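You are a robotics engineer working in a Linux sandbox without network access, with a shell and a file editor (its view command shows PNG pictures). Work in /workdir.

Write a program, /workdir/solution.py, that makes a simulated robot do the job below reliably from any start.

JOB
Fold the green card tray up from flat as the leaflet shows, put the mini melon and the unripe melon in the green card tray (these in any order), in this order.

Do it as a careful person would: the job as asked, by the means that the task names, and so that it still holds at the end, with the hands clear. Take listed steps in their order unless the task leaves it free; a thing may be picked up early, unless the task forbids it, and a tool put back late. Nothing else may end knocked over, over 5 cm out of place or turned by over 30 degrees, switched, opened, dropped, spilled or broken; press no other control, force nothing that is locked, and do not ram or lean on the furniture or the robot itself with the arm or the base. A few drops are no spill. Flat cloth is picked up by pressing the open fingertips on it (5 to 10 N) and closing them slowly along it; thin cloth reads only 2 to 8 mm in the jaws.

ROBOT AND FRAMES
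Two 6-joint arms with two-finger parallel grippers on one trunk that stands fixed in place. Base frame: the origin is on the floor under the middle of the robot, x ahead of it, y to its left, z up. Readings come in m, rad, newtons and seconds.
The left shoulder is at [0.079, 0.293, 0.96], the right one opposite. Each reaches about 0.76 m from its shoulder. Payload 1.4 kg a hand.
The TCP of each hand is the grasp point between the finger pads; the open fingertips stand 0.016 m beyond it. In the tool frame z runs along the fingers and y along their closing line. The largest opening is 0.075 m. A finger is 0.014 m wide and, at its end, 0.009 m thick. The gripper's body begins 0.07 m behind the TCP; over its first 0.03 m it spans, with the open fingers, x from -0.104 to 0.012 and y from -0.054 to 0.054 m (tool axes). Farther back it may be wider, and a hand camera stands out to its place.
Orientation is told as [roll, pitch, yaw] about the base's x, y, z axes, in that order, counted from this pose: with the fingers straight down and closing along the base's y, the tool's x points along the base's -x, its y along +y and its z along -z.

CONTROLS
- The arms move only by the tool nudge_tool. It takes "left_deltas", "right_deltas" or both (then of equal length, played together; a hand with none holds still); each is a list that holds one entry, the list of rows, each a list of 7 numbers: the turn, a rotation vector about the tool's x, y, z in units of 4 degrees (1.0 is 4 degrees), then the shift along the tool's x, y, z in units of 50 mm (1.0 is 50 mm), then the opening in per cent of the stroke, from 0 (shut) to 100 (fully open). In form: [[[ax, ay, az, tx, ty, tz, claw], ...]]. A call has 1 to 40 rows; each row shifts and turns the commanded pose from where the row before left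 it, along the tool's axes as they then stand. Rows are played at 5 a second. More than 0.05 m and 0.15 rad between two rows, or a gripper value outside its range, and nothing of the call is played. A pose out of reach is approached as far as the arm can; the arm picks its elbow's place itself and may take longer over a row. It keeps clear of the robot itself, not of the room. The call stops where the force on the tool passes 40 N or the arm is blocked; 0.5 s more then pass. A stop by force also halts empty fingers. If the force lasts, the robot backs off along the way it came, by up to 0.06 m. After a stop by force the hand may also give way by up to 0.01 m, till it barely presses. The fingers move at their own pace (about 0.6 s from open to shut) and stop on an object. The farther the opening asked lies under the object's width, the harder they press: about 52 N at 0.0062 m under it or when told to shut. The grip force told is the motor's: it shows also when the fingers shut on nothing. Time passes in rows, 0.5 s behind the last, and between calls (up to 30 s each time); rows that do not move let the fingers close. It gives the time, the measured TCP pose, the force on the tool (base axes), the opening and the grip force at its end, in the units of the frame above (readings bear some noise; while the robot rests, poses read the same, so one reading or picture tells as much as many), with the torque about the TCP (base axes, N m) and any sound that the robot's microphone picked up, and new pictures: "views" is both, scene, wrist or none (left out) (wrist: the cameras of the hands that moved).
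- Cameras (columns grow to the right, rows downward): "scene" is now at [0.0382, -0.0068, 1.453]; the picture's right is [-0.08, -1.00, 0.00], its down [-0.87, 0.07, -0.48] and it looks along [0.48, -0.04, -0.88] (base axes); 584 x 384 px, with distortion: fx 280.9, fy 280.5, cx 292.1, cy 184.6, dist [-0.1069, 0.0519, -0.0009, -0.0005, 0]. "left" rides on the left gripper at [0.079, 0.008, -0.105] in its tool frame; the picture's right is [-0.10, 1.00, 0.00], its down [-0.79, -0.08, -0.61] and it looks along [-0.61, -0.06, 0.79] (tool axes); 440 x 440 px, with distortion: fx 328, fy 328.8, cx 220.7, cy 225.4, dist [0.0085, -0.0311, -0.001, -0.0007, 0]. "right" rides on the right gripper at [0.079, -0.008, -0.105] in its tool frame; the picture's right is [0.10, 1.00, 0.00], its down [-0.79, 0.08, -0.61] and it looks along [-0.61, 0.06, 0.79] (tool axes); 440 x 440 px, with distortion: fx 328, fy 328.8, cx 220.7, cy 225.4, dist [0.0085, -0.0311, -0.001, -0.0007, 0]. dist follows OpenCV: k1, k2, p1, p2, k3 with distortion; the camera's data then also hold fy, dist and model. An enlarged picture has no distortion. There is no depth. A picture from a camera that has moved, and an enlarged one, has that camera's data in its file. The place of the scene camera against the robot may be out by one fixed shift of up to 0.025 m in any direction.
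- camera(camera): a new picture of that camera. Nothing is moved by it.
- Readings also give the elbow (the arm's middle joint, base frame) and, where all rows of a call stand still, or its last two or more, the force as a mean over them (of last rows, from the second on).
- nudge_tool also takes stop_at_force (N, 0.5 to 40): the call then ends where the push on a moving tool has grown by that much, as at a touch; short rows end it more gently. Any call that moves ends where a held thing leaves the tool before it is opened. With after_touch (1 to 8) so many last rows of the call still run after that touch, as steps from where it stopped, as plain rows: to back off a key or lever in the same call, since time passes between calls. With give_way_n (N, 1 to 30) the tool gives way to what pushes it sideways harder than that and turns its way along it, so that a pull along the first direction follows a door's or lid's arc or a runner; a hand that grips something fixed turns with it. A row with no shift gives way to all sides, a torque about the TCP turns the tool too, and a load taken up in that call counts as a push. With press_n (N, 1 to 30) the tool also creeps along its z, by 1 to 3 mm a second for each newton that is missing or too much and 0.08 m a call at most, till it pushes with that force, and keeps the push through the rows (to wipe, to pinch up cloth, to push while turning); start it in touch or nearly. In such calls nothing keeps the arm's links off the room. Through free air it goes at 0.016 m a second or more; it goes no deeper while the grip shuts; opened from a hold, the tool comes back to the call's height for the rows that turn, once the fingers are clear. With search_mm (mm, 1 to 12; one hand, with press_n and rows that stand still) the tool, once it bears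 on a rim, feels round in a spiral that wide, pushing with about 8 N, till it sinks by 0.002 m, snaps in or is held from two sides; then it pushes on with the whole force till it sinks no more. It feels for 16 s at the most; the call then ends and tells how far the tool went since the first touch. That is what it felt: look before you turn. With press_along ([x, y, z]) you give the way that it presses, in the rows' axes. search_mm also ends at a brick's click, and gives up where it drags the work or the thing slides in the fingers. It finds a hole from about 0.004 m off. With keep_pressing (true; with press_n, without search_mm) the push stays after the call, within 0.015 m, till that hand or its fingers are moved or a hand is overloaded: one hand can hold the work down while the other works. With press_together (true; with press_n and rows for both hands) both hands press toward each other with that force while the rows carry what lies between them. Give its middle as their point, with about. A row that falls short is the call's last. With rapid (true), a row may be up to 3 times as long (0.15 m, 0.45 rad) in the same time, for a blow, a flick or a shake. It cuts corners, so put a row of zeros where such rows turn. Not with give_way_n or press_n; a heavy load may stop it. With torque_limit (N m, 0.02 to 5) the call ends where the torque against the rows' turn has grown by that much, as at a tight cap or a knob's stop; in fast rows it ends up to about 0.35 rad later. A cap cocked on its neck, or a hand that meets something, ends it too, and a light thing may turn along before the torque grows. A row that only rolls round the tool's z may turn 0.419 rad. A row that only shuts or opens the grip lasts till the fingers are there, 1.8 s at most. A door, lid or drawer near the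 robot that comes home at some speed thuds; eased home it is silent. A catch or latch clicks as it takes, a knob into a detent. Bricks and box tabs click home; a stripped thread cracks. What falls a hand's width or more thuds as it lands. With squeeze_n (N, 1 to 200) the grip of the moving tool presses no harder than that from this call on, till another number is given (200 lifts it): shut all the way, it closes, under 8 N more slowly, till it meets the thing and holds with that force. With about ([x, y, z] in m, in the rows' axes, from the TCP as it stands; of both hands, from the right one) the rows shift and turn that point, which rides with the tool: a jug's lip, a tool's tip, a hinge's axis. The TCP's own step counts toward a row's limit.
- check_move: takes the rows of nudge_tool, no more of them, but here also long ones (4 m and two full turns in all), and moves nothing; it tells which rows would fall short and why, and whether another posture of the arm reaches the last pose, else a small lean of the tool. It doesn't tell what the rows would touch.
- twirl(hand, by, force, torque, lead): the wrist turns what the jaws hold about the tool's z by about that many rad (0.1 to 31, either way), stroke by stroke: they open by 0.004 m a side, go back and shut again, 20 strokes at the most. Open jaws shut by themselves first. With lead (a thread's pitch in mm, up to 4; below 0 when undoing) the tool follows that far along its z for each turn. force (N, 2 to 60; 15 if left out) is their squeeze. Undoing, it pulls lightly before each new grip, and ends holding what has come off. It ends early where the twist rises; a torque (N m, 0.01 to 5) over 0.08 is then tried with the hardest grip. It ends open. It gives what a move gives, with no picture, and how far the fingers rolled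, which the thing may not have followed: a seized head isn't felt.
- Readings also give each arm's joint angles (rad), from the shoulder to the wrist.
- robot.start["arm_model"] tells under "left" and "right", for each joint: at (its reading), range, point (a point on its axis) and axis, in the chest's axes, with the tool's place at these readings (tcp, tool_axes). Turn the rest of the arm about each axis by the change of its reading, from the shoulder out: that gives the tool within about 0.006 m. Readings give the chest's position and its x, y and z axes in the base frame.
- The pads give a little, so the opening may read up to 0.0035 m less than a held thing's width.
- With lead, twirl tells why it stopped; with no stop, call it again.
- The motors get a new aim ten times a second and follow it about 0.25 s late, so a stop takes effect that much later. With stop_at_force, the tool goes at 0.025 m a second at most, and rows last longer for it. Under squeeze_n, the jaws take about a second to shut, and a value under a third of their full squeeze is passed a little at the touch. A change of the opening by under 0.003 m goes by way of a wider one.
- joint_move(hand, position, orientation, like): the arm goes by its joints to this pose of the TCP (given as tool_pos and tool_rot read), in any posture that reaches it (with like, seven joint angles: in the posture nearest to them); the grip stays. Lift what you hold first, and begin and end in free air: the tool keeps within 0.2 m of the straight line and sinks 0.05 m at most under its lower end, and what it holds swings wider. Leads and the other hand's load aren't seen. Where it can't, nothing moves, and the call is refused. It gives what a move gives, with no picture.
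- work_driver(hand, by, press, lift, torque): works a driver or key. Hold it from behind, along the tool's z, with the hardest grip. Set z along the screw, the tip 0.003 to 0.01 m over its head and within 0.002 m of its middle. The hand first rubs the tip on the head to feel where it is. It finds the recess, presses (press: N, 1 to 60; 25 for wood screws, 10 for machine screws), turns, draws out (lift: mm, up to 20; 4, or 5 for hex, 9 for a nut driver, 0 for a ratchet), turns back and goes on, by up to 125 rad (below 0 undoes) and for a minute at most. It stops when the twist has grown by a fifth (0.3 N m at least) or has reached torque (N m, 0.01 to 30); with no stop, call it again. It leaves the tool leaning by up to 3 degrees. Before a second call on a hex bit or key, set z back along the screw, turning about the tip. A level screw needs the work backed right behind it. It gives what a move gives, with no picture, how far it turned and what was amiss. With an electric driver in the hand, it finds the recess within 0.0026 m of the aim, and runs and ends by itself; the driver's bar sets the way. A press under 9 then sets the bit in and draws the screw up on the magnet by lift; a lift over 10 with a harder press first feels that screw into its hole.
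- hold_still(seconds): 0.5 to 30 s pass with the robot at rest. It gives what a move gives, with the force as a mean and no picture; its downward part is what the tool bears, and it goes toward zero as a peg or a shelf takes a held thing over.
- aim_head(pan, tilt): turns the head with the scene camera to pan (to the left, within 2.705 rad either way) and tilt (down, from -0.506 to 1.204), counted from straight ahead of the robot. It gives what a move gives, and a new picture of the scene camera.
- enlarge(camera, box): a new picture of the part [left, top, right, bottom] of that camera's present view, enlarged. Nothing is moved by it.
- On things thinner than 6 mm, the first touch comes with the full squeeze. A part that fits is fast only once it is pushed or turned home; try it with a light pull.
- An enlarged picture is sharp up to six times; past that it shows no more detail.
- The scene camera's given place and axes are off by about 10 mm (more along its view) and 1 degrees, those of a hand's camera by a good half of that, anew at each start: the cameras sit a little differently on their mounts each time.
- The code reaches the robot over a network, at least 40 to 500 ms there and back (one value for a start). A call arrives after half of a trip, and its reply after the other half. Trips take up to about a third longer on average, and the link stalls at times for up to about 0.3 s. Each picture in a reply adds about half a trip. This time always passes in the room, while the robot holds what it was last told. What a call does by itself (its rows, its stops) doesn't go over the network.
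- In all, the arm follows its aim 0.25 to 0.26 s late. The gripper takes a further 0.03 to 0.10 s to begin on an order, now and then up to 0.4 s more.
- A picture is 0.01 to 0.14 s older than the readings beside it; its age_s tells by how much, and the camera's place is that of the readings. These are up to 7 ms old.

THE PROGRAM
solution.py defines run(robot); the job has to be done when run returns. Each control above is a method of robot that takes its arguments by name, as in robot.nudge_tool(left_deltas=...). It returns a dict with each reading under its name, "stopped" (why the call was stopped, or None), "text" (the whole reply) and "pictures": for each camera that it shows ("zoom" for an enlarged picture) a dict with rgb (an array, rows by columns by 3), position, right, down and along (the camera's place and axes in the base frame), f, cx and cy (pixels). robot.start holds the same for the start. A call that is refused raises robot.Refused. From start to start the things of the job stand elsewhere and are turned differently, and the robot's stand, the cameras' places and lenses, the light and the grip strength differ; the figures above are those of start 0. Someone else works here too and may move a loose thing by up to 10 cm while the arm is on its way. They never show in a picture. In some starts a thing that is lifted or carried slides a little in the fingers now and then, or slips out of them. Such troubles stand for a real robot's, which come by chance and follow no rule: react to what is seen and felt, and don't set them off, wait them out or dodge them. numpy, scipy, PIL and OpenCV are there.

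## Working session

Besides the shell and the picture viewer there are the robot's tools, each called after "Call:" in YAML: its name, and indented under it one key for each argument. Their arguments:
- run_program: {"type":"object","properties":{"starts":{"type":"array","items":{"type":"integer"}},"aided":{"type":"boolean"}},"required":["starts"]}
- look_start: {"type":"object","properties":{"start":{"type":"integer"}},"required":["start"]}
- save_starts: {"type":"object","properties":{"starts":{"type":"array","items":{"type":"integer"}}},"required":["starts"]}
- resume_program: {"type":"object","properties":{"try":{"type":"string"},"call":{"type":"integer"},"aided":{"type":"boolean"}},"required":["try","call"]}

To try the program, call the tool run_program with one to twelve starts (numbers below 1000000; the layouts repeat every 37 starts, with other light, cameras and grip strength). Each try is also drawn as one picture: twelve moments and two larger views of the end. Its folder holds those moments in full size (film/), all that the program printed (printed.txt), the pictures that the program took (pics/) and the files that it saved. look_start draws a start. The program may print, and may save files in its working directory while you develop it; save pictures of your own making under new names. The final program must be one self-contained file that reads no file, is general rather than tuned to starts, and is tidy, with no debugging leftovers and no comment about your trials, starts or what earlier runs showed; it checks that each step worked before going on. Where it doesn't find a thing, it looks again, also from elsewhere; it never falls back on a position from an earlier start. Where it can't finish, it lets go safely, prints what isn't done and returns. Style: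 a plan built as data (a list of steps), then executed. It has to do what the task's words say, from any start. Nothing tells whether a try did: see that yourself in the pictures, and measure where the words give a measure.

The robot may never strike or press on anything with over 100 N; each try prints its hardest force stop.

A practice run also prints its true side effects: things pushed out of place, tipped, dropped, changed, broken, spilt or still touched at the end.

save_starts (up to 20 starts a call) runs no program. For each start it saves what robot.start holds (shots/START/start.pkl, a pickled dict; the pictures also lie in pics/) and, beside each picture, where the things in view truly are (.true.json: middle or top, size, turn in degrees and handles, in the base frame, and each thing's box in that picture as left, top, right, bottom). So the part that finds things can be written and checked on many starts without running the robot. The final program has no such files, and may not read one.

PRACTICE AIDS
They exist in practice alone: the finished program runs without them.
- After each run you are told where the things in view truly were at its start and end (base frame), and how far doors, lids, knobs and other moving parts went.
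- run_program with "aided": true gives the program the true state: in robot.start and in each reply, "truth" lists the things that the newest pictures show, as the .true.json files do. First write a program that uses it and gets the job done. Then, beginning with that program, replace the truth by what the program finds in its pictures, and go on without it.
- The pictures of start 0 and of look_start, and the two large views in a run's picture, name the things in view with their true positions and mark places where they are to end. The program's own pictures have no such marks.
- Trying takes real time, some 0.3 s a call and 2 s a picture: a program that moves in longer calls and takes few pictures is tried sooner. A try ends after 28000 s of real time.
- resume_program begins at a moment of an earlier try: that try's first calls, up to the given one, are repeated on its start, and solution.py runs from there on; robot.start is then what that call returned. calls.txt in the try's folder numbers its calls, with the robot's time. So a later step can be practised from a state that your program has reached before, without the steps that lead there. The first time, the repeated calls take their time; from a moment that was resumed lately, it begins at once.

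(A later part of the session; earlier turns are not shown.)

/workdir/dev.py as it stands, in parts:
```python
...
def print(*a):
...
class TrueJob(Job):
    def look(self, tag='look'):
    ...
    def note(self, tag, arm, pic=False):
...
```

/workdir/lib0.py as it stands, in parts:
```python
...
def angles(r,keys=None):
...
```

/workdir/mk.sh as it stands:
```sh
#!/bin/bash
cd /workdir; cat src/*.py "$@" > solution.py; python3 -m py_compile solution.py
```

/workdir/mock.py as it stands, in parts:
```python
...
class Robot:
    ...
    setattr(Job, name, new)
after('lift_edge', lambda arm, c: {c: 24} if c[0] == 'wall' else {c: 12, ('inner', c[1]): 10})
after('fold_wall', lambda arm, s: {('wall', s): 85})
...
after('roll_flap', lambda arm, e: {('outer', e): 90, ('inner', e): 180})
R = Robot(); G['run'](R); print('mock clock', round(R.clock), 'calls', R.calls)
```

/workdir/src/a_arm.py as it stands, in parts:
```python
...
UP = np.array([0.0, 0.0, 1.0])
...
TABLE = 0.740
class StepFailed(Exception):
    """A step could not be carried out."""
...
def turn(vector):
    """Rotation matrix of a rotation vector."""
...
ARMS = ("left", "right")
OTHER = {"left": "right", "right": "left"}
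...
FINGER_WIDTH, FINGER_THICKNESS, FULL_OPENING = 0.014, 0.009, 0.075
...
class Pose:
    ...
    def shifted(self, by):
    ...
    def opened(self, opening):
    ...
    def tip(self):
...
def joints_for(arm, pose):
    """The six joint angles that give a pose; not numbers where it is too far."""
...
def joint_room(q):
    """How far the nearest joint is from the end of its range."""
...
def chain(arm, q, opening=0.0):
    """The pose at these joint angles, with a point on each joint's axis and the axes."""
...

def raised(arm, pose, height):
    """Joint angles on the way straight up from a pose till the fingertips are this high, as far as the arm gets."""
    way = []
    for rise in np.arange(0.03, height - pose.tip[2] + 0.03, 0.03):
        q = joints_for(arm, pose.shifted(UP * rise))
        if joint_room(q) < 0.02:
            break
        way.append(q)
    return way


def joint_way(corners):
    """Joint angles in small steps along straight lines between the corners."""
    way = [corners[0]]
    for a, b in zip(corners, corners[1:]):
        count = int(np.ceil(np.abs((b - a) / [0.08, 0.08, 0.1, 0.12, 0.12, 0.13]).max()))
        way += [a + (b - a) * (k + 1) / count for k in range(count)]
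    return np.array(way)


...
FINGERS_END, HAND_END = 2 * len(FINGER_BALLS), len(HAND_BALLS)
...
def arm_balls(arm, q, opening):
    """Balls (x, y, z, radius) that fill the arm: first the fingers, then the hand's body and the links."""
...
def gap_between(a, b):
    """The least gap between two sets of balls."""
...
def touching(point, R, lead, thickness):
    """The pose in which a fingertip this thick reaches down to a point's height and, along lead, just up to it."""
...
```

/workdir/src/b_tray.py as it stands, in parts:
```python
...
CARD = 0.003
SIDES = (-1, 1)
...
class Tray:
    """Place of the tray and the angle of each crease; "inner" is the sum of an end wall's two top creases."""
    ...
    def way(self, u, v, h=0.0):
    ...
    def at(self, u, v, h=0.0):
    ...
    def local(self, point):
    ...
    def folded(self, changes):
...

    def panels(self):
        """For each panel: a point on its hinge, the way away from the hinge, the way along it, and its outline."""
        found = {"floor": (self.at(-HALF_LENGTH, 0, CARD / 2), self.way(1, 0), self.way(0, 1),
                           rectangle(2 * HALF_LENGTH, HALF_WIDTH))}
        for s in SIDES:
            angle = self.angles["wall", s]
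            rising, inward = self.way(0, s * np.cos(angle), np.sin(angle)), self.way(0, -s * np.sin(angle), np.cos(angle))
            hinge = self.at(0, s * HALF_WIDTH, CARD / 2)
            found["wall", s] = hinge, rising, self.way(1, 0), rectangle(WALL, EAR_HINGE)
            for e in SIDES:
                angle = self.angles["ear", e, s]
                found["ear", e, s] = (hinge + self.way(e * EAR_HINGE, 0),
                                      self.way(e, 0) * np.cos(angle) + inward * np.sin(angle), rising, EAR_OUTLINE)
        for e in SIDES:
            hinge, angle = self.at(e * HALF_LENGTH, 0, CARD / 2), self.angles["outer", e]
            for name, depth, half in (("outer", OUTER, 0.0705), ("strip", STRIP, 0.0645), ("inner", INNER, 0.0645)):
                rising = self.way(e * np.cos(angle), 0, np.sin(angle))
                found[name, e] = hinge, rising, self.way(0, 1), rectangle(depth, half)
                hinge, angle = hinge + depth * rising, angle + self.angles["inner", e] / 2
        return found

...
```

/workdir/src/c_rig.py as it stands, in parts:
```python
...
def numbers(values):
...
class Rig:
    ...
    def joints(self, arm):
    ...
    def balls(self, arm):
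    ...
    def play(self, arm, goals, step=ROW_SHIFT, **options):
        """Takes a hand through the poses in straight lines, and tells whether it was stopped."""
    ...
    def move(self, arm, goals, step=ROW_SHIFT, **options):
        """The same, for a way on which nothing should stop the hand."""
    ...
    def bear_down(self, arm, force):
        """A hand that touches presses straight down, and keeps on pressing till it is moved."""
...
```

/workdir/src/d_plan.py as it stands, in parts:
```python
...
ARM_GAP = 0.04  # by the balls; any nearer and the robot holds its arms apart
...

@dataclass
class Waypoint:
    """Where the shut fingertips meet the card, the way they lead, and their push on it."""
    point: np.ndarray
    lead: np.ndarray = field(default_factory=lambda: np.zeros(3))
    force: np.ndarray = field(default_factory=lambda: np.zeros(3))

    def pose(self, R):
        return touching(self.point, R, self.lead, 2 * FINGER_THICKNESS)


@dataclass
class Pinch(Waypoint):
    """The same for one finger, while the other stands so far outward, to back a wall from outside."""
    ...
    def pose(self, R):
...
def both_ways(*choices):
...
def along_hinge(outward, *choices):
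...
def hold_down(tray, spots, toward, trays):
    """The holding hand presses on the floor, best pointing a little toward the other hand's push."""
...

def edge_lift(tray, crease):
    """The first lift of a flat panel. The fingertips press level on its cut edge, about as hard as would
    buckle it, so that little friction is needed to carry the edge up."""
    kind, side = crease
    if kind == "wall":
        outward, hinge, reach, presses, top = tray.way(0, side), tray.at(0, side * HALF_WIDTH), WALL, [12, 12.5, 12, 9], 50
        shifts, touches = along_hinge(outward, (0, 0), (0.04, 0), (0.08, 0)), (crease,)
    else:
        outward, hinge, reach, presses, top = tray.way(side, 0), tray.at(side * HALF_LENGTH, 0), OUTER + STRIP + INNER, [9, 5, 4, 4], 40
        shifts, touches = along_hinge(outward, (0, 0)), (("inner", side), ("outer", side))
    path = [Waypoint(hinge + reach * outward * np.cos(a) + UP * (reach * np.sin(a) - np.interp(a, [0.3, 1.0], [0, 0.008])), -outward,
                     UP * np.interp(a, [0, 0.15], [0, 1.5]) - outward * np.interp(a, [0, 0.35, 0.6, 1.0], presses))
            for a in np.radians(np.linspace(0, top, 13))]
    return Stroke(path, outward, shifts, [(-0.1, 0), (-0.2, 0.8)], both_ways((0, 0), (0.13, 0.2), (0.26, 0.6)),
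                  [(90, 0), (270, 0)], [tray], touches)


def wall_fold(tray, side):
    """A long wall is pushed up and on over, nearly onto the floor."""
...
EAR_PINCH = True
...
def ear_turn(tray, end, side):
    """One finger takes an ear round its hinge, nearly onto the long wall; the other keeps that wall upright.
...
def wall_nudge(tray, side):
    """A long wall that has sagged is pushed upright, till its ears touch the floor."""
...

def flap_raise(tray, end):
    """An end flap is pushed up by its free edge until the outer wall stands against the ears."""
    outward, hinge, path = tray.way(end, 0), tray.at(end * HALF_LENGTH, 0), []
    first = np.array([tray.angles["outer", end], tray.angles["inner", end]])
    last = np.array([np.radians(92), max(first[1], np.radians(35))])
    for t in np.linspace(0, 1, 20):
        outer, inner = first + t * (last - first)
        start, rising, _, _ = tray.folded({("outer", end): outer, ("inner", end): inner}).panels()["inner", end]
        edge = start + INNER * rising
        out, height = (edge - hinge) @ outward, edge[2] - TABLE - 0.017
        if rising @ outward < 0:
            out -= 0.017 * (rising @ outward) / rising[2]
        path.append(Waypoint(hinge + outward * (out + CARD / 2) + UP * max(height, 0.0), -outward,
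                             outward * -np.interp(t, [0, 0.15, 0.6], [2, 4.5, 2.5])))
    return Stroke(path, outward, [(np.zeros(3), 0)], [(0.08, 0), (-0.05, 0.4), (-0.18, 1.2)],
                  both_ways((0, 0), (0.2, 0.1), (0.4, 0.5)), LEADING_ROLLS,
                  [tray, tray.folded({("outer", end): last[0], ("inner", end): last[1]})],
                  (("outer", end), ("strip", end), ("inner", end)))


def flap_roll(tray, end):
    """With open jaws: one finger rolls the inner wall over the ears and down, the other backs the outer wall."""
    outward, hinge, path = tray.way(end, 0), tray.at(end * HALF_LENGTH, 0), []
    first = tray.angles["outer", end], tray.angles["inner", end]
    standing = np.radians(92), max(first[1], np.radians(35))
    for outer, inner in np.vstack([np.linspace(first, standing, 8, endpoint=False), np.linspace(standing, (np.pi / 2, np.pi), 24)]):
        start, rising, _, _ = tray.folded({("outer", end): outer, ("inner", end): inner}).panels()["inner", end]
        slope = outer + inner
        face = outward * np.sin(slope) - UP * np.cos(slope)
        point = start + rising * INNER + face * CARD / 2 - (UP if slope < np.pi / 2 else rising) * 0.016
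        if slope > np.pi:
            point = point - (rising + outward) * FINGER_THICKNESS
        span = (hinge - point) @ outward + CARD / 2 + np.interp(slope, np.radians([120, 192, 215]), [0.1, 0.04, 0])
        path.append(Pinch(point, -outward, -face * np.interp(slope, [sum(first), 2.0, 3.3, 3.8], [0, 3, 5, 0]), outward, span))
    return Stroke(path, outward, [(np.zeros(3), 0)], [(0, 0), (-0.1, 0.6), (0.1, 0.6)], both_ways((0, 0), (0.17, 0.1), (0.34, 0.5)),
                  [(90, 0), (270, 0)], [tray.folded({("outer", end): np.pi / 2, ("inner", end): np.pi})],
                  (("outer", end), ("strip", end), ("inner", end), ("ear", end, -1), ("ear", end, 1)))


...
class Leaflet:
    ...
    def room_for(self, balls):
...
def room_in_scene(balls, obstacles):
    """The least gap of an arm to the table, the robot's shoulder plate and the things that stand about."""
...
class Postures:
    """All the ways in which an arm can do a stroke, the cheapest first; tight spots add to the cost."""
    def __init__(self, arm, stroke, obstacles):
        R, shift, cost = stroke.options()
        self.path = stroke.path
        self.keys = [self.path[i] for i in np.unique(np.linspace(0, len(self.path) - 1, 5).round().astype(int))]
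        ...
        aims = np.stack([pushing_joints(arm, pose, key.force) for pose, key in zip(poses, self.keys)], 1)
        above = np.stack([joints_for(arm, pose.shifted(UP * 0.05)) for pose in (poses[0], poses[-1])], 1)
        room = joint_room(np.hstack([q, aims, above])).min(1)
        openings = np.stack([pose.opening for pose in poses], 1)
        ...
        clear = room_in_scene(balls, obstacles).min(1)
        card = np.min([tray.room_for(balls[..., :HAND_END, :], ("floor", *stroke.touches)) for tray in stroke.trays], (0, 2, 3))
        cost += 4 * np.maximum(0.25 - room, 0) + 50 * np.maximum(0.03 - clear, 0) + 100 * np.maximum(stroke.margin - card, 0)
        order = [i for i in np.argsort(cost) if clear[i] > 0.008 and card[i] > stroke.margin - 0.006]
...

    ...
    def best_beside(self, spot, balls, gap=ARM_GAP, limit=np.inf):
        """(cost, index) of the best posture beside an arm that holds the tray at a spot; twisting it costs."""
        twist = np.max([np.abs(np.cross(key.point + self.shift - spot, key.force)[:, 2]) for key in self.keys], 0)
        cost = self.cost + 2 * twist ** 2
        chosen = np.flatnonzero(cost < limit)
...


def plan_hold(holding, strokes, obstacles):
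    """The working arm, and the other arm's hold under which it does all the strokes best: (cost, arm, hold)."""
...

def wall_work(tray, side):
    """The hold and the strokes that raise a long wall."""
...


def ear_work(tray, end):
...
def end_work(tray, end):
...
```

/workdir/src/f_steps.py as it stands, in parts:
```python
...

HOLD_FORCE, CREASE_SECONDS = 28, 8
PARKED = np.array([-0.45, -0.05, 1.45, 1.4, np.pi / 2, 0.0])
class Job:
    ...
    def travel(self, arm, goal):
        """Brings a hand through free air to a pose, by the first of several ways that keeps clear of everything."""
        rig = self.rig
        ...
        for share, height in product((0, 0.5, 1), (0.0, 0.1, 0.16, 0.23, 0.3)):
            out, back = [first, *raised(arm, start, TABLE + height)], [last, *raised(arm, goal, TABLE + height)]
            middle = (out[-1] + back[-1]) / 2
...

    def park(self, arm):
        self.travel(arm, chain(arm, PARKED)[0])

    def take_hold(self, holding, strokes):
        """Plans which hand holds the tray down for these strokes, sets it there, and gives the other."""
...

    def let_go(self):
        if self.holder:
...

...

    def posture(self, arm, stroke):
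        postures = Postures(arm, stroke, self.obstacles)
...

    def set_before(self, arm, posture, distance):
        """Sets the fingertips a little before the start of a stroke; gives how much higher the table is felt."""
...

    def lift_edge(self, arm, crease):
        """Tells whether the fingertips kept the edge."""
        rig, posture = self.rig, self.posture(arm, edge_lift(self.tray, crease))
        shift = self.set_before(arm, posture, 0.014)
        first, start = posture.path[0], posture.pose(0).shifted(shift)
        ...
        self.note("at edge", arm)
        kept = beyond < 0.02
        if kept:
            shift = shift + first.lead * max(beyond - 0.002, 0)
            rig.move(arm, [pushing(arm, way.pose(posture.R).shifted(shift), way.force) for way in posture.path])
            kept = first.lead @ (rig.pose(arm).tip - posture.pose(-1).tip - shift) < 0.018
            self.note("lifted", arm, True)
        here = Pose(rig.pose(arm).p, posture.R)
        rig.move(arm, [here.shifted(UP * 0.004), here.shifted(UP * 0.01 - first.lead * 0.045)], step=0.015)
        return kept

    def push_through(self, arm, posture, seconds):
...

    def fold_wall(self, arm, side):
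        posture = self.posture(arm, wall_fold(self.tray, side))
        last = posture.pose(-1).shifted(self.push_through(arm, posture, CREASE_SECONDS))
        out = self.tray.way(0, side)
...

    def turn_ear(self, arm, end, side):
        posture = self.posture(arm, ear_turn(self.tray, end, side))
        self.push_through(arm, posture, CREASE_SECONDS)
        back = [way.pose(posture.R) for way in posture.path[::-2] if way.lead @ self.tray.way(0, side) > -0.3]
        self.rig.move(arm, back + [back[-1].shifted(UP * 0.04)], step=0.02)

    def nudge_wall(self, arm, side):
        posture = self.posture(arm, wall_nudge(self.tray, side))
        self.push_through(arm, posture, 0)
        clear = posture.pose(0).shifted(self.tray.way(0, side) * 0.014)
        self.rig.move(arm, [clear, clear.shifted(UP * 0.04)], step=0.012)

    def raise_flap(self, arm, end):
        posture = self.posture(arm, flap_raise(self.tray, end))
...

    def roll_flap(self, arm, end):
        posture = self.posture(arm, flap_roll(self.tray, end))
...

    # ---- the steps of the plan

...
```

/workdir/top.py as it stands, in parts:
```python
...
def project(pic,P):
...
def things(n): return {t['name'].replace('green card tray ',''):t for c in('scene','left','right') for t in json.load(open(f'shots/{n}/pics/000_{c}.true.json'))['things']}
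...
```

View /workdir/v/a.png

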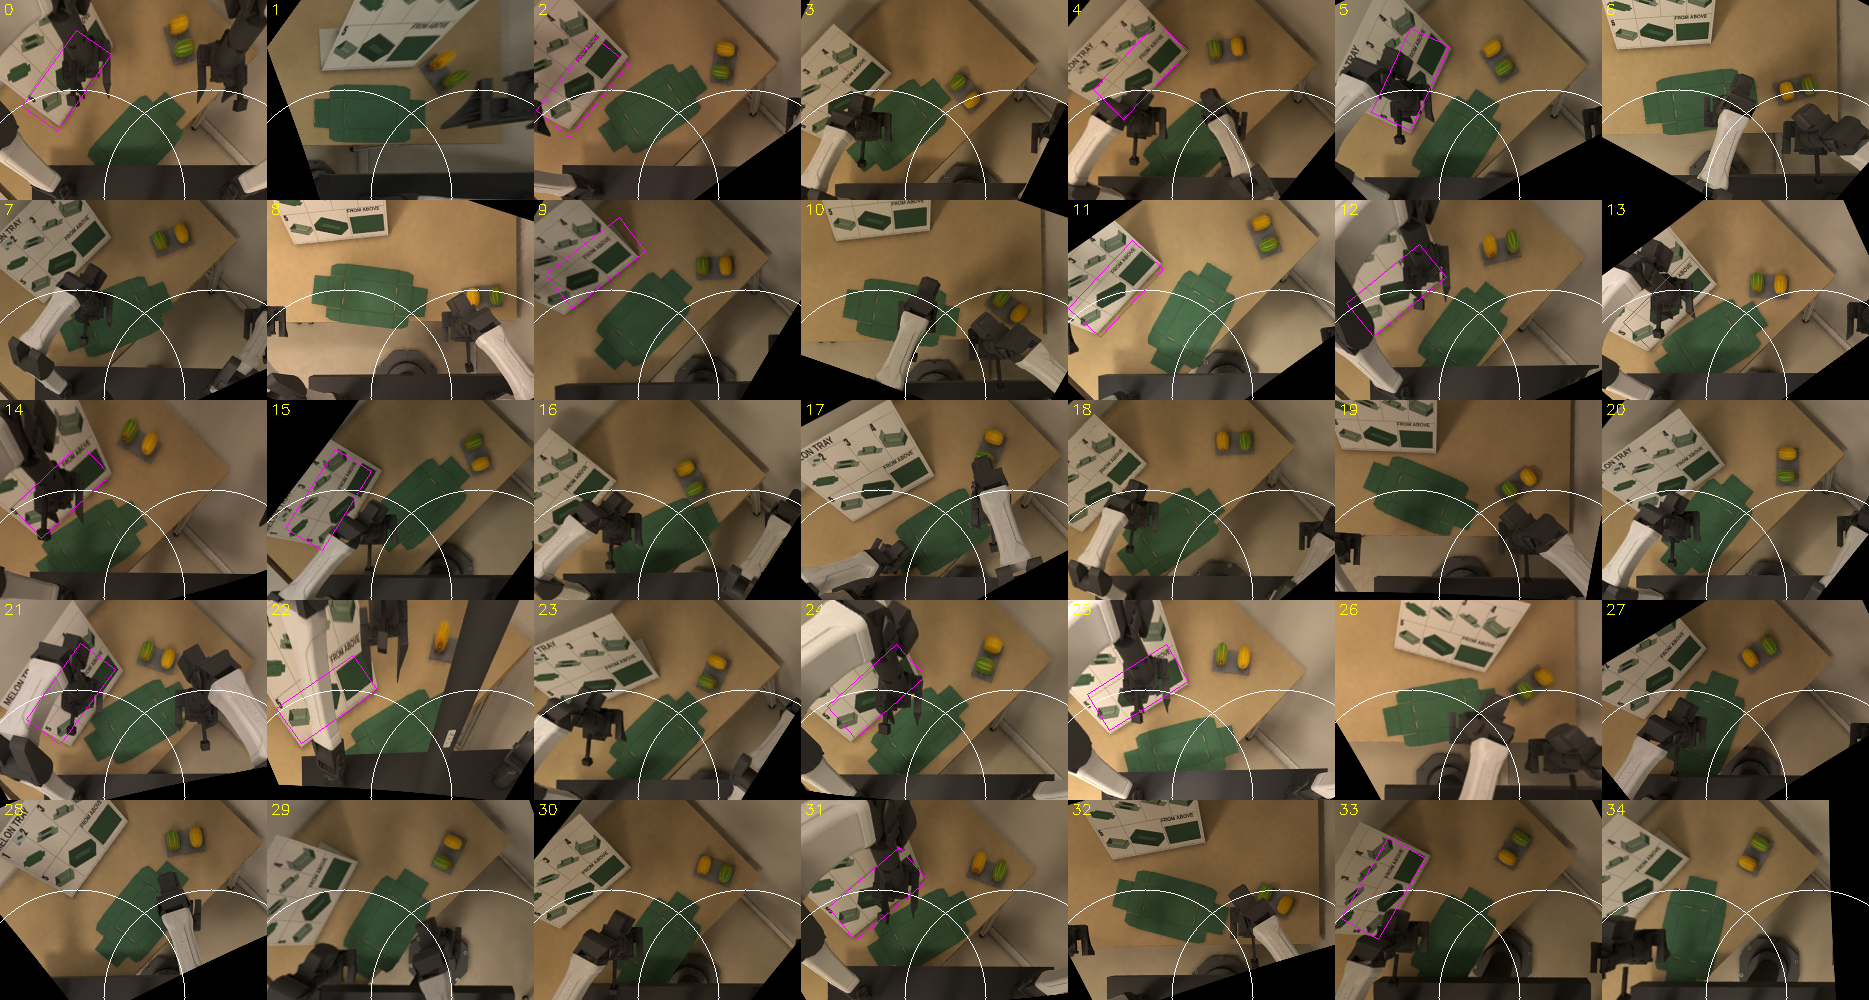

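```bash
cd /workdir
cat > cmap.py <<'E'
import sys, os; os.environ['OMP_NUM_THREADS']=os.environ['OPENBLAS_NUM_THREADS']='1'
import glob, types, pickle
sys.modules['m']=types.ModuleType('m'); G={'__name__':'m'}; exec(''.join(open(f).read() for f in sorted(glob.glob('src/*.py'))),G); globals().update({k:v for k,v in G.items() if k[:2]!='__'})
from multiprocessing import Pool
XS=[.30,.34,.38,.42,.46,.50]; YS=[.18,.12,.06,0,-.06]; YAWS=[-30,-50,-70,-90,-110]
def f(a):
    x,y,w=a; t=Tray(x,y,np.radians(w)); up=t.folded({('wall',s):np.radians(87) for s in SIDES}); ears=up.folded({('ear',1,s):np.radians(87) for s in SIDES})
    return [plan_hold(*k,[])[0] for k in (wall_work(t,1),wall_work(t.folded({('wall',1):1.5}),-1),ear_work(up,1),end_work(ears,1))]
if __name__=='__main__':
    A=list(product(XS,YS,YAWS)); R=dict(zip(A,Pool(2).map(f,A)))
    for k,n in enumerate(['wall+','wall-','ears+','end+']):
        print(n,'   '.join(f'yaw {w:<17}' for w in YAWS))
        for x in XS[::-1]: print(f'{x:.2f} '+' | '.join(' '.join('  . ' if R[x,y,w][k]>20 else f'{R[x,y,w][k]:4.1f}' for y in YS) for w in YAWS))
E
time python3 cmap.py
```

```text
wall+ yaw -30                 yaw -50                 yaw -70                 yaw -90                 yaw -110             
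0.50   .   4.8  3.2  3.2  3.2 |   .   9.3  5.2  4.7  7.2 |  5.4  6.6  8.6  9.3   .  |   .    .    .    .    .  |   .    .    .   9.3  8.6
0.46  6.1  3.2  3.2  3.2  3.2 |  4.6  4.4  4.4  4.7  4.7 |  4.1  4.6  5.2  7.3  8.0 |  4.4  4.0  5.9  8.1  5.9 |  8.9   .   8.0  7.3  5.2
0.42  2.8  2.9  2.8  2.8  2.8 |  3.9  3.2  3.2  4.4  4.4 |  3.6  3.7  3.8  3.8  5.2 |  2.7  2.9  2.7  3.7  2.7 |  3.7  5.0  5.2  3.8  3.8
0.38  2.8  2.8  2.6  3.1  3.2 |  3.7  3.2  3.2  3.2  3.2 |  3.3  3.7  3.7  3.6  3.6 |  2.5  2.7  3.1  3.9  3.1 |  2.8  3.0  3.6  3.6  3.7
0.34  2.8  2.8  2.8  2.6  2.8 |  3.2  3.2  3.2  3.2  3.2 |  3.7  3.7  3.7  3.2  3.0 |  3.5  3.8  4.2  4.4  4.2 |  3.4  3.4  3.0  3.2  3.7
0.30  2.8  2.8  2.8  2.8  2.8 |  3.4  3.2  3.2  3.2  3.2 |  4.9  5.1  5.0  4.4  4.4 |  7.7  6.1  6.0  7.6  6.0 |  5.2  4.4  4.4  4.4  5.0
wall- yaw -30                 yaw -50                 yaw -70                 yaw -90                 yaw -110             
0.50   .    .    .  14.4  6.1 |   .    .    .   7.7  7.7 |  8.5  7.6  7.4  7.3  9.1 |  8.8  8.8  9.3  9.7  9.3 |   .   8.1  9.1  7.3  7.4
0.46   .    .   5.6  8.0  5.8 |   .   8.0  7.5  7.3  7.3 |  9.8  7.8  7.3  7.2  7.3 |  8.8  9.1  9.3  9.8  9.3 |  8.1  6.4  7.3  7.2  7.3
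0.42   .   7.1  5.8  6.0  5.5 |   .   7.2  7.2  7.2  7.2 |  9.7 10.3  7.6  7.2  9.1 | 11.0 10.3 11.1 11.8 11.1 |  9.0  7.1  9.1  7.2  7.6
0.38   .   7.7  4.3  5.7  5.3 |  7.2  7.2  7.2  7.2  7.2 | 12.8 10.9  7.9  7.2  9.1 | 12.3 12.5 16.7 18.7 16.7 |  8.7  9.1  9.1  7.2  7.9
0.34  7.6  7.4  6.6  6.0  5.4 |  7.2  7.2  7.2  8.8  7.2 |   .    .  11.3 10.8 10.8 |   .    .    .    .    .  |  9.8 10.5 10.8 10.8 11.3
0.30  7.7  7.3  7.3  7.3  6.3 | 10.1 10.1 10.1 10.1  9.5 |   .    .    .    .    .  |   .    .    .    .    .  |   .    .    .    .    . 
ears+ yaw -30                 yaw -50                 yaw -70                 yaw -90                 yaw -110             
0.50   .    .    .    .    .  |   .    .    .    .    .  |   .    .    .   5.6  5.4 |   .   5.4  4.9  3.9  3.7 |   .   7.3  5.3  4.6  4.3
0.46   .    .    .    .    .  |   .    .    .    .   7.0 |   .    .   4.5  4.8  4.4 |  5.8  4.3  4.1  3.4  3.1 |   .    .   5.6  4.7  3.7
0.42   .    .    .    .   7.5 |   .    .   8.0  6.4  5.1 |  5.9  5.2  3.5  3.7  3.7 |  5.3  4.3  3.9  3.6  3.1 |   .    .   6.4  5.1  3.9
0.38   .    .    .   6.2  5.0 |   .    .   5.9  4.4  4.2 |  4.7  4.3  3.5  3.2  3.5 |  5.5  4.7  4.0  3.9  3.3 |   .    .    .   6.3  5.2
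0.34   .    .   6.7  5.3  4.8 |   .   6.1  4.8  4.1  3.8 |  4.6  4.2  3.4  3.4  3.3 |  6.5  5.6  5.1  5.0  4.1 |   .    .    .    .    . 
0.30   .    .   6.9  5.9  5.4 |  7.4  5.9  5.2  5.1  4.9 |  5.8  5.3  4.3  3.8  3.7 |  9.6  8.5  8.1  7.8  7.5 |   .    .    .    .    . 
end+ yaw -30                 yaw -50                 yaw -70                 yaw -90                 yaw -110             
0.50   .    .    .    .    .  |   .    .    .    .    .  |   .    .    .   1.7  1.6 |   .   1.3  0.5  0.8  0.8 |  2.1  0.5  0.1  0.1  0.6
0.46   .    .    .    .    .  |   .    .    .    .    .  |   .   1.7  1.6  0.9  0.8 |  1.3  0.5  0.4  0.6  0.4 |  0.9  0.1  0.0  0.0  0.0
0.42   .    .    .    .    .  |   .    .   3.5  2.0  2.0 |  1.8  1.3  0.8  0.8  0.6 |  0.5  0.2  0.2  0.4  0.4 |  0.2  0.0  0.0  0.0  0.0
0.38   .    .    .   5.0  2.5 |   .   2.2  1.6  0.8  0.8 |  1.1  0.8  0.6  0.4  0.4 |  0.2  0.1  0.2  0.4  0.4 |  0.3  0.3  0.3  0.3  0.3
0.34   .    .   4.1  2.9  2.0 |  2.1  1.3  0.8  0.6  0.5 |  0.5  0.6  0.4  0.4  0.4 |  0.1  0.0  0.4  0.4  0.4 |  2.5  2.4  2.4  2.3  2.1
0.30   .    .    .    .    .  |  2.9  2.0  1.8  1.6  1.6 |  0.6  0.4  0.4  0.4  0.5 |  0.7  0.6  0.9  0.9  0.9 |   .    .    .    .    . 
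real	5m14.142s
user	9m27.837s
sys	0m43.622s
```

```bash
cd /workdir
for d in runs/042*; do sed -n '11,24p' $d/trace.txt | cut -c1-110; done; python3 - <<'E'
import sys, glob, types
sys.modules['m']=types.ModuleType('m'); G={'__name__':'m'}; exec(''.join(open(f).read() for f in sorted(glob.glob('src/*.py'))),G); globals().update({k:v for k,v in G.items() if k[:2]!='__'})
t=Tray(.41,.02,np.radians(-70)).folded({('wall',1):1.5}); h,S=wall_work(t,-1)
for arm in ARMS: print(arm,[Postures(arm,s,[]).cost[:1] for s in [h]+S])
c,arm,hold=plan_hold(h,S,[]); print(c,arm,t.local(hold.path[0].point),hold.R[:,2],hold.R[:,0])
for s in S:
    P=Postures(arm,s,[]); c,i=P.best_beside(hold.path[0].point,arm_balls(OTHER[arm],joints_for(OTHER[arm],hold.pose(0)),0)); print(c,P.cost[i],t.local(P[i].path[0].point))
E
```

```text
   pushed l [-73.  33.  27.] F[ 0.  3. 21.] w0 (0.410,0.066,-60) W0,145 [-1 E0,-20 O0 I0(t-0)] [+1 E0,-20 O0 I
#25 56s look (0.411,0.066,-59) W0,88 [-1 E0,-19 O0 I0(t-0)] [+1 E0,-19 O0 I0(t-0)]
== raise_wall -1 call 26
   hold l [-45.  26.   0.] F[-1. -2. 28.] w0
   posture r at [  40. -132.    0.] z(-0.25,-0.10) x179
   touch -3.7 r [  39. -156.   -2.] F[ 3. -2. 10.] w0
   at edge r [  44. -134.    1.] F[ 1. -9.  0.] w0
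   lifted r [ 40. -74.  49.] F[-1. -2.  0.] w0 (0.421,0.069,-56) W2,88 [-1 E0,-19 O0 I0(t-0)] [+1 E0,-19 O1 I0
#40 88s look (0.421,0.069,-56) W2,88 [-1 E0,-19 O0 I0(t-0)] [+1 E0,-19 O1 I0(t-0)]
   posture r at [  40. -132.    0.] z(-0.25,-0.10) x179
   touch -3.6 r [  39. -156.   -2.] F[ 2. -2.  8.] w0
   at edge r [  43. -134.    2.] F[ 1. -8.  0.] w0
   lifted r [  46. -108.   45.] F[  0. -12.   0.] w0 (0.425,0.071,-54) W48,88 [-1 E0,-19 O0 I0(t-0)] [+1 E0,-1
#49 100s look (0.425,0.071,-54) W20,88 [-1 E0,-19 O0 I0(t-0)] [+1 E0,-19 O0 I0(t-0)]
   pushed l [-71.  33.  26.] F[ 1.  4. 21.] w0 (0.411,0.066,-60) W0,145 [-1 E0,-22 O0 I0(t-0)] [+1 E0,-22 O0 I
#25 59s look (0.411,0.066,-59) W0,90 [-1 E0,-23 O0 I0(t-0)] [+1 E0,-23 O0 I0(t-0)]
== raise_wall -1 call 26
   hold l [-88.  25.   0.] F[-3. -2. 28.] w0
   posture r at [   0. -132.    0.] z(-0.25,-0.10) x179
   touch -2.4 r [  -1. -156.   -1.] F[ 4. -2. 11.] w0
   at edge r [   3. -132.    3.] F[ 1. -1. -3.] w0
   lifted r [ -1. -71.  53.] F[ 0. -4.  0.] w0 (0.424,0.070,-55) W0,89 [-1 E0,-23 O0 I0(t-0)] [+1 E0,-23 O0 I0
#40 94s look (0.424,0.070,-55) W0,89 [-1 E0,-23 O0 I0(t-0)] [+1 E0,-23 O0 I0(t-0)]
   posture r at [  -0. -132.    0.] z(-0.25,-0.10) x179
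   touch -2.4 r [  -4. -155.   -1.] F[ 2. -0.  7.] w0
   at edge r [   3. -132.    3.] F[ 2. -7. -2.] w0
   lifted r [   4. -109.   49.] F[  1. -11.   1.] w0 (0.426,0.071,-54) W49,89 [-1 E0,-23 O0 I0(t-0)] [+1 E0,-2
#49 107s look (0.426,0.071,-54) W20,89 [-1 E0,-23 O0 I0(t-0)] [+1 E0,-23 O0 I0(t-0)]
left [array([0.]), array([0.]), array([0.])]
right [array([0.21757072]), array([0.]), array([0.])]
7.1960580037553665 right [-0.045  0.025  0.003] [-0.15019608 -0.20891896 -0.96633017] [ 0.14271678  0.96259873 -0.23029461]
3.231702539348785 0.6358343365843874 [ 0.04   -0.1324  0.    ]
3.3614933021098525 0.7 [ 0.1        -0.12797939  0.01068912]
```

```bash
cd /workdir
python3 - <<'E'
p='src/d_plan.py'; s=open(p).read()
s=s.replace('''@dataclass
class Stroke:''','''@dataclass
class Press(Waypoint):
    """Both fingertips, so far apart, on the tray's floor, which has turned by spin since the stroke began."""
    spin: float = 0.0
    opening: float = 0.0

    def pose(self, R):
        pose = touching(self.point, turn(UP * self.spin) @ R, self.lead, 2 * FINGER_THICKNESS + self.opening)
        return pose.opened(pose.opening + self.opening)


@dataclass
class Stroke:''')
s=s.replace('''def edge_lift(''','''def floor_drag(tray, goal):
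    """Open fingertips on the floor slide and turn the tray."""
    flat = max(tray.angles.values()) < 0.6
    path = [Press(tray.toward(goal, t).at(0, 0, CARD), spin=t * (goal.yaw - tray.yaw), opening=FULL_OPENING if flat else 0.05)
            for t in np.linspace(0, 1, 12)]
    options = []
    for roll in range(0, 360, 30) if flat else (0, 180):
        options.append(Stroke(path, tray.way(np.cos(np.radians(roll)), np.sin(np.radians(roll))), [(np.zeros(3), 0)],
                              both_ways((0, 0), (0.14, 0.2), (0.28, 0.6)), [(0, 0)], [(0, 0)], []))
    return options


def edge_lift(''')
s=s.replace('''        card = np.min([tray.room_for(balls[..., :HAND_END, :], ("floor", *stroke.touches)) for tray in stroke.trays], (0, 2, 3))
''','''        card = np.ones(len(cost))
        for tray in stroke.trays:
            card = np.minimum(card, tray.room_for(balls[..., :HAND_END, :], ("floor", *stroke.touches)).min((1, 2)))
''')
s=s.replace("along_hinge(outward, (0, 0), (0.04, 0), (0.08, 0)), (crease,)","along_hinge(outward, (0, 0), (0.025, 0), (0.05, 0), (0.08, 0)), (crease,)")
a=s.index('def wall_work')
s=s[:a]+'''def wall_hold(tray, side, trays):
    spots = [(u, -v * side) for u in (-0.085, -0.045, 0.0, 0.045, 0.085) for v in (0.0, 0.025)]
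    return hold_down(tray, spots, tray.way(0, side), trays)


def end_hold(tray, end, trays):
    return hold_down(tray, [(-end * u, 0) for u in (0, 0.04, 0.08)], tray.way(end, 0), trays)
'''
s=s.replace("cost = self.cost + 2 * twist ** 2","cost = self.cost + 3 * twist ** 2")
open(p,'w').write(s)
p='src/b_tray.py'; s=open(p).read()
s=s.replace('''    def panels(self):''','''    def toward(self, goal, share):
        here = np.array([self.x, self.y, self.yaw])
        return Tray(*here + share * (np.array([goal.x, goal.y, goal.yaw]) - here), self.angles)

    def panels(self):''')
open(p,'w').write(s)

p='src/f_steps.py'; s=open(p).read()
a=s.index('    def take_hold'); b=s.index('    def let_go')
s=s[:a]+'''    def take_hold(self, holding, stroke):
        """Sees that one hand holds the tray down for a stroke; gives the other, and its posture."""
        rig = self.rig
        cost, arm, hold = plan_hold(holding, [stroke], self.obstacles)
        if self.holder:
            present, posture = self.posture(stroke)
            if present < cost + 0.6:
                return OTHER[self.holder], posture
        self.let_go()
        if arm is None:
            raise StepFailed("the arms cannot reach that part of the tray")
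        holder, pose = OTHER[arm], hold.pose(0)
        if gap_between(rig.balls(arm), arm_balls(holder, joints_for(holder, pose), 0)) < 0.12:
            self.park(arm)
        self.travel(holder, pose.shifted(UP * 0.016))
        rig.move(holder, [pose.shifted(-UP * 0.002)], step=0.009)
        rig.bear_down(holder, HOLD_FORCE)
        self.holder = holder
        self.note("hold", holder)
        _, posture = self.posture(stroke)
        if posture is None:
            raise StepFailed(f"the {arm} arm finds no posture for its stroke")
        return arm, posture

'''+s[b:]
a=s.index('    def posture'); b=s.index('    def set_before')
s=s[:a]+'''    def posture(self, stroke):
        """The cost of the free arm's best posture for a stroke, and that posture."""
        postures = Postures(OTHER[self.holder], stroke, self.obstacles)
        cost, index = postures.best_beside(self.rig.pose(self.holder).tip, self.rig.balls(self.holder), ARM_GAP - 0.004)
        return cost, None if index is None else postures[index]

    def drag(self, goal):
        """Slides the tray to a place, or as far toward it as one arm can."""
        self.let_go()
        for share in (1, 0.6, 0.3):
            options = [(arm, Postures(arm, stroke, self.obstacles)) for arm in ARMS
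                       for stroke in floor_drag(self.tray, self.tray.toward(goal, share))]
            if any(postures for _, postures in options):
                break
        else:
            raise StepFailed("no arm can slide the tray")
        arm, postures = min((option for option in options if option[1]), key=lambda option: option[1].cost[0])
        if gap_between(self.rig.balls(OTHER[arm]), postures.balls[0]) < 0.1:
            self.park(OTHER[arm])
        poses = [way.pose(postures.R[0]) for way in postures.path]
        press = dict(press_n=DRAG_FORCE, press_along=numbers(-poses[0].R[2]))
        self.travel(arm, poses[0].shifted(UP * 0.016))
        self.rig.move(arm, [poses[0].shifted(-UP * 0.002)], step=0.009)
        self.rig.play(arm, [pose.shifted(-UP * 0.002) for pose in [poses[0]] * 4 + poses], step=0.012, **press)
        self.note("dragged", arm)
        self.rig.unsure.add(arm)
        self.rig.move(arm, [self.rig.told[arm].shifted(UP * 0.045)], step=0.015)

'''+s[b:]
s=s.replace("HOLD_FORCE, CREASE_SECONDS = 28, 8","HOLD_FORCE, DRAG_FORCE, CREASE_SECONDS = 28, 6, 8")
s=s.replace('''    def lift_edge(self, arm, crease):
        """Tells whether the fingertips kept the edge."""
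        rig, posture = self.rig, self.posture(arm, edge_lift(self.tray, crease))
''','''    def lift_edge(self, crease):
        rig, tray, (kind, side) = self.rig, self.tray, crease
        holding = (wall_hold if kind == "wall" else end_hold)(tray, side, [tray])
        arm, posture = self.take_hold(holding, edge_lift(tray, crease))
''').replace("        return kept\n","").replace("            kept = first.lead @ (rig.pose(arm).tip - posture.pose(-1).tip - shift) < 0.018\n","").replace("        kept = beyond < 0.02\n        if kept:","        if beyond < 0.02:")
s=s.replace('''    def fold_wall(self, arm, side):
        posture = self.posture(arm, wall_fold(self.tray, side))
''','''    def fold_wall(self, side):
        stroke = wall_fold(self.tray, side)
        arm, posture = self.take_hold(wall_hold(self.tray, side, stroke.trays), stroke)
''')
s=s.replace('''    def turn_ear(self, arm, end, side):
        posture = self.posture(arm, ear_turn(self.tray, end, side))
''','''    def at_end(self, end, stroke):
        return self.take_hold(end_hold(self.tray, end, stroke.trays), stroke)

    def turn_ear(self, end, side):
        arm, posture = self.at_end(end, ear_turn(self.tray, end, side))
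''')
s=s.replace('''    def nudge_wall(self, arm, side):
        posture = self.posture(arm, wall_nudge(self.tray, side))
''','''    def nudge_wall(self, end, side):
        arm, posture = self.at_end(end, wall_nudge(self.tray, side))
''')
for n,m in(('raise_flap','flap_raise'),('roll_flap','flap_roll')):
    s=s.replace(f'''    def {n}(self, arm, end):
        posture = self.posture(arm, {m}(self.tray, end))
''',f'''    def {n}(self, end):
        arm, posture = self.at_end(end, {m}(self.tray, end))
''')
s=s[:s.index('    # ---- the steps of the plan')]
open(p,'w').write(s)

p='dev.py'; s=open(p).read()
a=s.index('    def posture')
s=s[:a]+'''    def take_hold(self, holding, stroke):
        arm, p = Job.take_hold(self, holding, stroke); T = self.tray; R = p.R
        print(f"   posture {arm[0]} at {(T.local(p.path[0].point)*1e3).round()} z({R[:,2]@T.way(1,0):.2f},{R[:,2]@T.way(0,1):.2f}) x{np.degrees(np.arctan2(R[:,0]@T.way(0,1),R[:,0]@T.way(1,0))):.0f}")
        return arm, p
    def until(self, crease, least, action, *args, tries=3):
        for _ in range(tries):
            if self.tray.angles[crease] >= np.radians(least): return
            print('==', action.__name__, args); action(*args); self.look()
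        if self.tray.angles[crease] < np.radians(least): raise StepFailed(str(crease))
'''
open(p,'w').write(s)
p='mock.py'; s=open(p).read()
s=s.replace("lambda arm, ","lambda ")
s=s.replace("R = Robot()","""_drag = Job.drag
def drag(self, goal): _drag(self, goal); self.tray = self.tray.toward(goal, 1)
Job.drag = drag
R = Robot()""")
open(p,'w').write(s)
E
cat > e7.py <<'E'
VARIANTS = {248.1: 0, 417.1: 1, 307.2: 2, 333.9: 3}
def run(robot):
    global EAR_PINCH
    V = VARIANTS.get(round(robot.start['pictures']['scene']['f'], 1), 0); EAR_PINCH = V % 2 == 0
    j = TrueJob(robot); j.look()
    try:
        for g in ([(.41, .066, -85), (.39, .015, -68), (.39, .015, -68)] if V % 2 == 0 else [(.39, .015, -68)] * 2):
            print('== drag', g); j.drag(Tray(g[0], g[1], np.radians(g[2]))); j.look()
        for s in (1, -1): j.until(('wall', s), 10, j.lift_edge, ('wall', s))
        for s in (-1, 1): j.until(('wall', s), 80, j.fold_wall, s)
        for s in (-1, 1): j.until(('ear', 1, s), 76, j.turn_ear, 1, s, tries=2)
        for s in (-1, 1): print('== nudge', s); j.nudge_wall(1, s); j.look()
        j.until(('outer', 1), 4, j.lift_edge, ('outer', 1))
        j.until(('outer', 1), 30, j.raise_flap, 1)
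        j.until(('inner', 1), 170, j.roll_flap, 1, tries=1)
    except StepFailed as e: print('FAILED', e)
    j.let_go()
E
./mk.sh dev.py e7.py; python3 mock.py 58 | grep -v "touch\|at edge\|look\|pushed"; python3 mock.py 95 | tail -2; rm -f log.pkl
```

```text
== drag (0.41, 0.066, -85)
   dragged l [0. 0. 1.] F[0. 0. 0.] w75
== drag (0.39, 0.015, -68)
   dragged l [ 49. -24.   1.] F[0. 0. 0.] w75
== drag (0.39, 0.015, -68)
   dragged l [-0.  0.  1.] F[0. 0. 0.] w75
== new (('wall', 1),)
   hold r [-85. -25.   4.] F[0. 0. 0.] w0
   posture l at [-80. 132.   0.] z(-0.00,0.10) x180
== new (('wall', -1),)
FAILED the right arm has no clear way
mock clock 65 calls 34
FAILED the right arm has no clear way
mock clock 56 calls 28
```

```bash
cd /workdir; cat > t.py <<'E'
import sys; sys.argv=['mock.py','58']
src=open('mock.py').read().replace("R = Robot();","""
_tr=Job.travel
def tr(self,arm,goal):
    try: _tr(self,arm,goal)
    except StepFailed:
        rig=self.rig; first,last=rig.joints(arm),joints_for(arm,goal)
        for n,q in(('first',first),('last',last),('park',PARKED)):
            b=arm_balls(arm,q,0); print(n,room_in_scene(b,self.obstacles),gap_between(b,rig.balls(OTHER[arm])),self.tray.room_for(b).min(),self.tray.local(chain(arm,q)[0].tip),q)
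        print(self.tray.local(rig.pose(OTHER[arm]).tip), len(raised(arm,rig.told[arm],TABLE+.3)))
        raise
Job.travel=tr
R = Robot();""")
exec(src)
E
python3 t.py | tail -8
```

```text
#32 62s look (0.390,0.015,-68) W0,24 
== new (('wall', -1),)
first 0.04685275793525362 0.01835853155333976 0.03875580813384744 [-0.085 -0.025  0.044] [ 1.114  0.988  1.136  0.954  1.823 -0.833]
last 0.17999999999999994 0.46490225451856654 0.3132992457170713 [ 0.378 -0.234  0.328] [-0.45  -0.05   1.45   1.4    1.571  0.   ]
park 0.17999999999999994 0.46490225451856654 0.3132992457170713 [ 0.378 -0.234  0.328] [-0.45  -0.05   1.45   1.4    1.571  0.   ]
[-0.088  0.154  0.01 ] 4
FAILED the right arm has no clear way
mock clock 65 calls 34
```

```bash
cd /workdir; python3 - <<'E'
p='src/f_steps.py'; s=open(p).read()
s=s.replace('''        if self.holder:
            arm, self.holder = self.holder, None
''','''        if self.holder:
            if gap_between(*map(self.rig.balls, ARMS)) < 0.07:
                self.park(OTHER[self.holder])
            arm, self.holder = self.holder, None
''')
open(p,'w').write(s)
E
./mk.sh dev.py e7.py; python3 mock.py 58 | grep -v "touch\|at edge\|look\|pushed\|drag\|==\|pinched"; python3 mock.py 95 | tail -2; rm -f log.pkl
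```

```text
   hold r [-85. -25.   4.] F[0. 0. 0.] w0
   posture l at [-80. 132.   0.] z(-0.00,0.10) x180
   hold l [45. 25.  4.] F[0. 0. 0.] w0
   posture r at [  50. -132.    0.] z(-0.13,-0.10) x179
   posture r at [ 100. -128.   12.] z(-0.37,0.07) x-178
   hold r [ 45. -25.   3.] F[0. 0. 0.] w0
   posture l at [-35. 128.  12.] z(0.37,-0.07) x-117
   hold l [-80.  -0.   3.] F[0. 0. 0.] w0
   posture r at [170. -73.  33.] z(-0.17,0.00) x180
   posture r at [170.  73.  33.] z(-0.32,0.16) x-177
   posture r at [ 30. -76.  50.] z(-0.19,0.16) x-178
   posture r at [100.  76.  50.] z(-0.19,0.16) x-92
FAILED the right arm has no clear way
mock clock 213 calls 89
FAILED the right arm has no clear way
mock clock 217 calls 89
```

```bash
cd /workdir; python3 t.py | tail -8
```

```text
== nudge 1
   posture r at [100.  76.  50.] z(-0.19,0.16) x-92
first 0.07361408016373676 0.08959446202311551 0.03193106112057039 [ 0.03  -0.099  0.093] [0.584 0.23  2.188 0.52  1.413 1.77 ]
last 0.1261353187434745 0.08484895720167454 0.011421293884396342 [0.1   0.097 0.053] [0.443 1.242 0.554 1.166 1.386 0.092]
park 0.17999999999999994 0.41508961032237096 0.33404358667087924 [ 0.378 -0.234  0.328] [-0.45  -0.05   1.45   1.4    1.571  0.   ]
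[-0.08  -0.     0.003] 7
FAILED the right arm has no clear way
mock clock 213 calls 89
```

```bash
cd /workdir; python3 - <<'E'
p='src/a_arm.py'; s=open(p).read()
a=s.index('def raised'); b=s.index('def joint_way')
s=s[:a]+'''def raised(arm, q, height):
    """Joint angles on the way up till the fingertips are this high: straight up, else by the shoulder alone."""
    way, pose = [q], chain(arm, q)[0]
    while pose.tip[2] < height and len(way) < 12:
        q = joints_for(arm, pose.shifted(UP * 0.025))
        way.append(q if joint_room(q) > 0.05 else way[-1] - [0, 0.05, 0, 0, 0, 0])
        pose = chain(arm, way[-1])[0]
    return way


'''+s[b:]
open(p,'w').write(s)
p='src/f_steps.py'; s=open(p).read()
s=s.replace("[first, *raised(arm, start, TABLE + height)], [last, *raised(arm, goal, TABLE + height)]","raised(arm, first, TABLE + height), raised(arm, last, TABLE + height)")
open(p,'w').write(s)
E
sed -i 's/, len(raised(arm,rig.told\[arm\],TABLE+.3))//' t.py
./mk.sh dev.py e7.py; python3 mock.py 58 | tail -22| grep -v "touch\|at edge\|look\|pushed\|drag\|==\|pinched"; python3 mock.py 95 | tail -2; rm -f log.pkl
```

```text
   hold l [-80.   0.   3.] F[0. 0. 0.] w0
   posture r at [170. -73.  33.] z(-0.17,0.00) x180
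   posture r at [170.  73.  33.] z(-0.32,0.16) x-177
   posture r at [ 30. -76.  50.] z(-0.19,0.16) x-178
   posture r at [100.  76.  50.] z(-0.19,0.16) x-92
   MOCK out of range right [0.443   nan   nan   nan 1.386 0.092]
   MOCK out of range right [0.443   nan   nan   nan 1.386 0.092]
   posture r at [253.   0.   0.] z(0.10,0.00) x-90
== new (('outer', 1),)
   posture r at [253.   0.   0.] z(0.10,0.00) x-90
Traceback (most recent call last):
  File "/workdir/mock.py", line 46, in <module>
    R = Robot(); G['run'](R); print('mock clock', round(R.clock), 'calls', R.calls)
                 ~~~~~~~~^^^
  File "solution.py", line 956, in run
    j.until(('outer', 1), 4, j.lift_edge, ('outer', 1))
    ~~~~~~~^^^^^^^^^^^^^^^^^^^^^^^^^^^^^^^^^^^^^^^^^^^^
  File "solution.py", line 942, in until
    print('==', action.__name__, args); action(*args); self.look()
                                        ~~~~~~^^^^^^^
  File "/workdir/mock.py", line 36, in new
    r = old(self, *a); self.tray = self.tray.folded({k: np.radians(v) for k, v in f(*a).items()}); return r
  File "solution.py", line 812, in lift_edge
    shift = self.set_before(arm, posture, 0.014)
  File "solution.py", line 804, in set_before
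    self.travel(arm, start.shifted(UP * 0.014))
    ~~~~~~~~~~~^^^^^^^^^^^^^^^^^^^^^^^^^^^^^^^^
  File "solution.py", line 716, in travel
    way = joint_way([*out[:-1], *across, *back[-2::-1]])
  File "solution.py", line 161, in joint_way
    count = int(np.ceil(np.abs((b - a) / [0.08, 0.08, 0.1, 0.12, 0.12, 0.13]).max()))
ValueError: cannot convert float NaN to integer
Traceback (most recent call last):
  File "/workdir/mock.py", line 46, in <module>
    R = Robot(); G['run'](R); print('mock clock', round(R.clock), 'calls', R.calls)
                 ~~~~~~~~^^^
  File "solution.py", line 956, in run
    j.until(('outer', 1), 4, j.lift_edge, ('outer', 1))
    ~~~~~~~^^^^^^^^^^^^^^^^^^^^^^^^^^^^^^^^^^^^^^^^^^^^
  File "solution.py", line 942, in until
    print('==', action.__name__, args); action(*args); self.look()
                                        ~~~~~~^^^^^^^
  File "/workdir/mock.py", line 36, in new
    r = old(self, *a); self.tray = self.tray.folded({k: np.radians(v) for k, v in f(*a).items()}); return r
  File "solution.py", line 812, in lift_edge
    shift = self.set_before(arm, posture, 0.014)
  File "solution.py", line 804, in set_before
    self.travel(arm, start.shifted(UP * 0.014))
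    ~~~~~~~~~~~^^^^^^^^^^^^^^^^^^^^^^^^^^^^^^^^
  File "solution.py", line 716, in travel
    way = joint_way([*out[:-1], *across, *back[-2::-1]])
  File "solution.py", line 161, in joint_way
    count = int(np.ceil(np.abs((b - a) / [0.08, 0.08, 0.1, 0.12, 0.12, 0.13]).max()))
ValueError: cannot convert float NaN to integer
```

```bash
cd /workdir; python3 - <<'E'
p='src/f_steps.py'; s=open(p).read()
s=s.replace('''    def park(self, arm):''','''    def rise(self, arm, by):
        told = self.rig.told[arm]
        way = raised(arm, joints_for(arm, told), told.tip[2] + by)
        self.rig.move(arm, [chain(arm, q, told.opening)[0] for q in way[1:]], step=0.02)

    def park(self, arm):''')
s=s.replace("self.rig.move(arm, [clear, clear.shifted(UP * 0.04)], step=0.012)","self.rig.move(arm, [clear], step=0.012)\n        self.rise(arm, 0.04)")
s=s.replace("self.rig.move(arm, back + [back[-1].shifted(UP * 0.04)], step=0.02)","self.rig.move(arm, back, step=0.02)\n        self.rise(arm, 0.04)")
open(p,'w').write(s)
p='src/d_plan.py'; s=open(p).read()
s=s.replace('''        above = np.stack([joints_for(arm, pose.shifted(UP * 0.05)) for pose in (poses[0], poses[-1])], 1)
''','''        above = np.stack([joints_for(arm, poses[i].shifted(UP * 0.04 - self.keys[i].lead * 0.015)) for i in (0, -1)], 1)
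''')
open(p,'w').write(s)
E
./mk.sh dev.py e7.py; python3 mock.py 58 2>&1| tail -32| grep -v "touch\|at edge\|look\|pushed\|drag\|==\|pinched"; python3 mock.py 95 2>&1| tail -2; rm -f log.pkl
```

```text
   hold l [-80.   0.   3.] F[0. 0. 0.] w0
   posture r at [170. -73.  33.] z(-0.17,0.00) x180
   posture r at [170.  73.  33.] z(-0.32,0.16) x-177
   posture r at [ 30. -76.  50.] z(-0.19,0.16) x-178
   posture r at [100.  76.  50.] z(-0.19,0.32) x-94
   posture r at [253.   0.   0.] z(0.10,0.00) x-90
   posture r at [248.   0.  22.] z(-0.08,0.20) x-91
   posture r at [189.   0.  95.] z(0.00,0.17) x-90
mock clock 271 calls 120
#119 281s look (0.390,0.015,-68) W85,85 [+1 E87,87 O90 I180(t0)]
mock clock 283 calls 120
```

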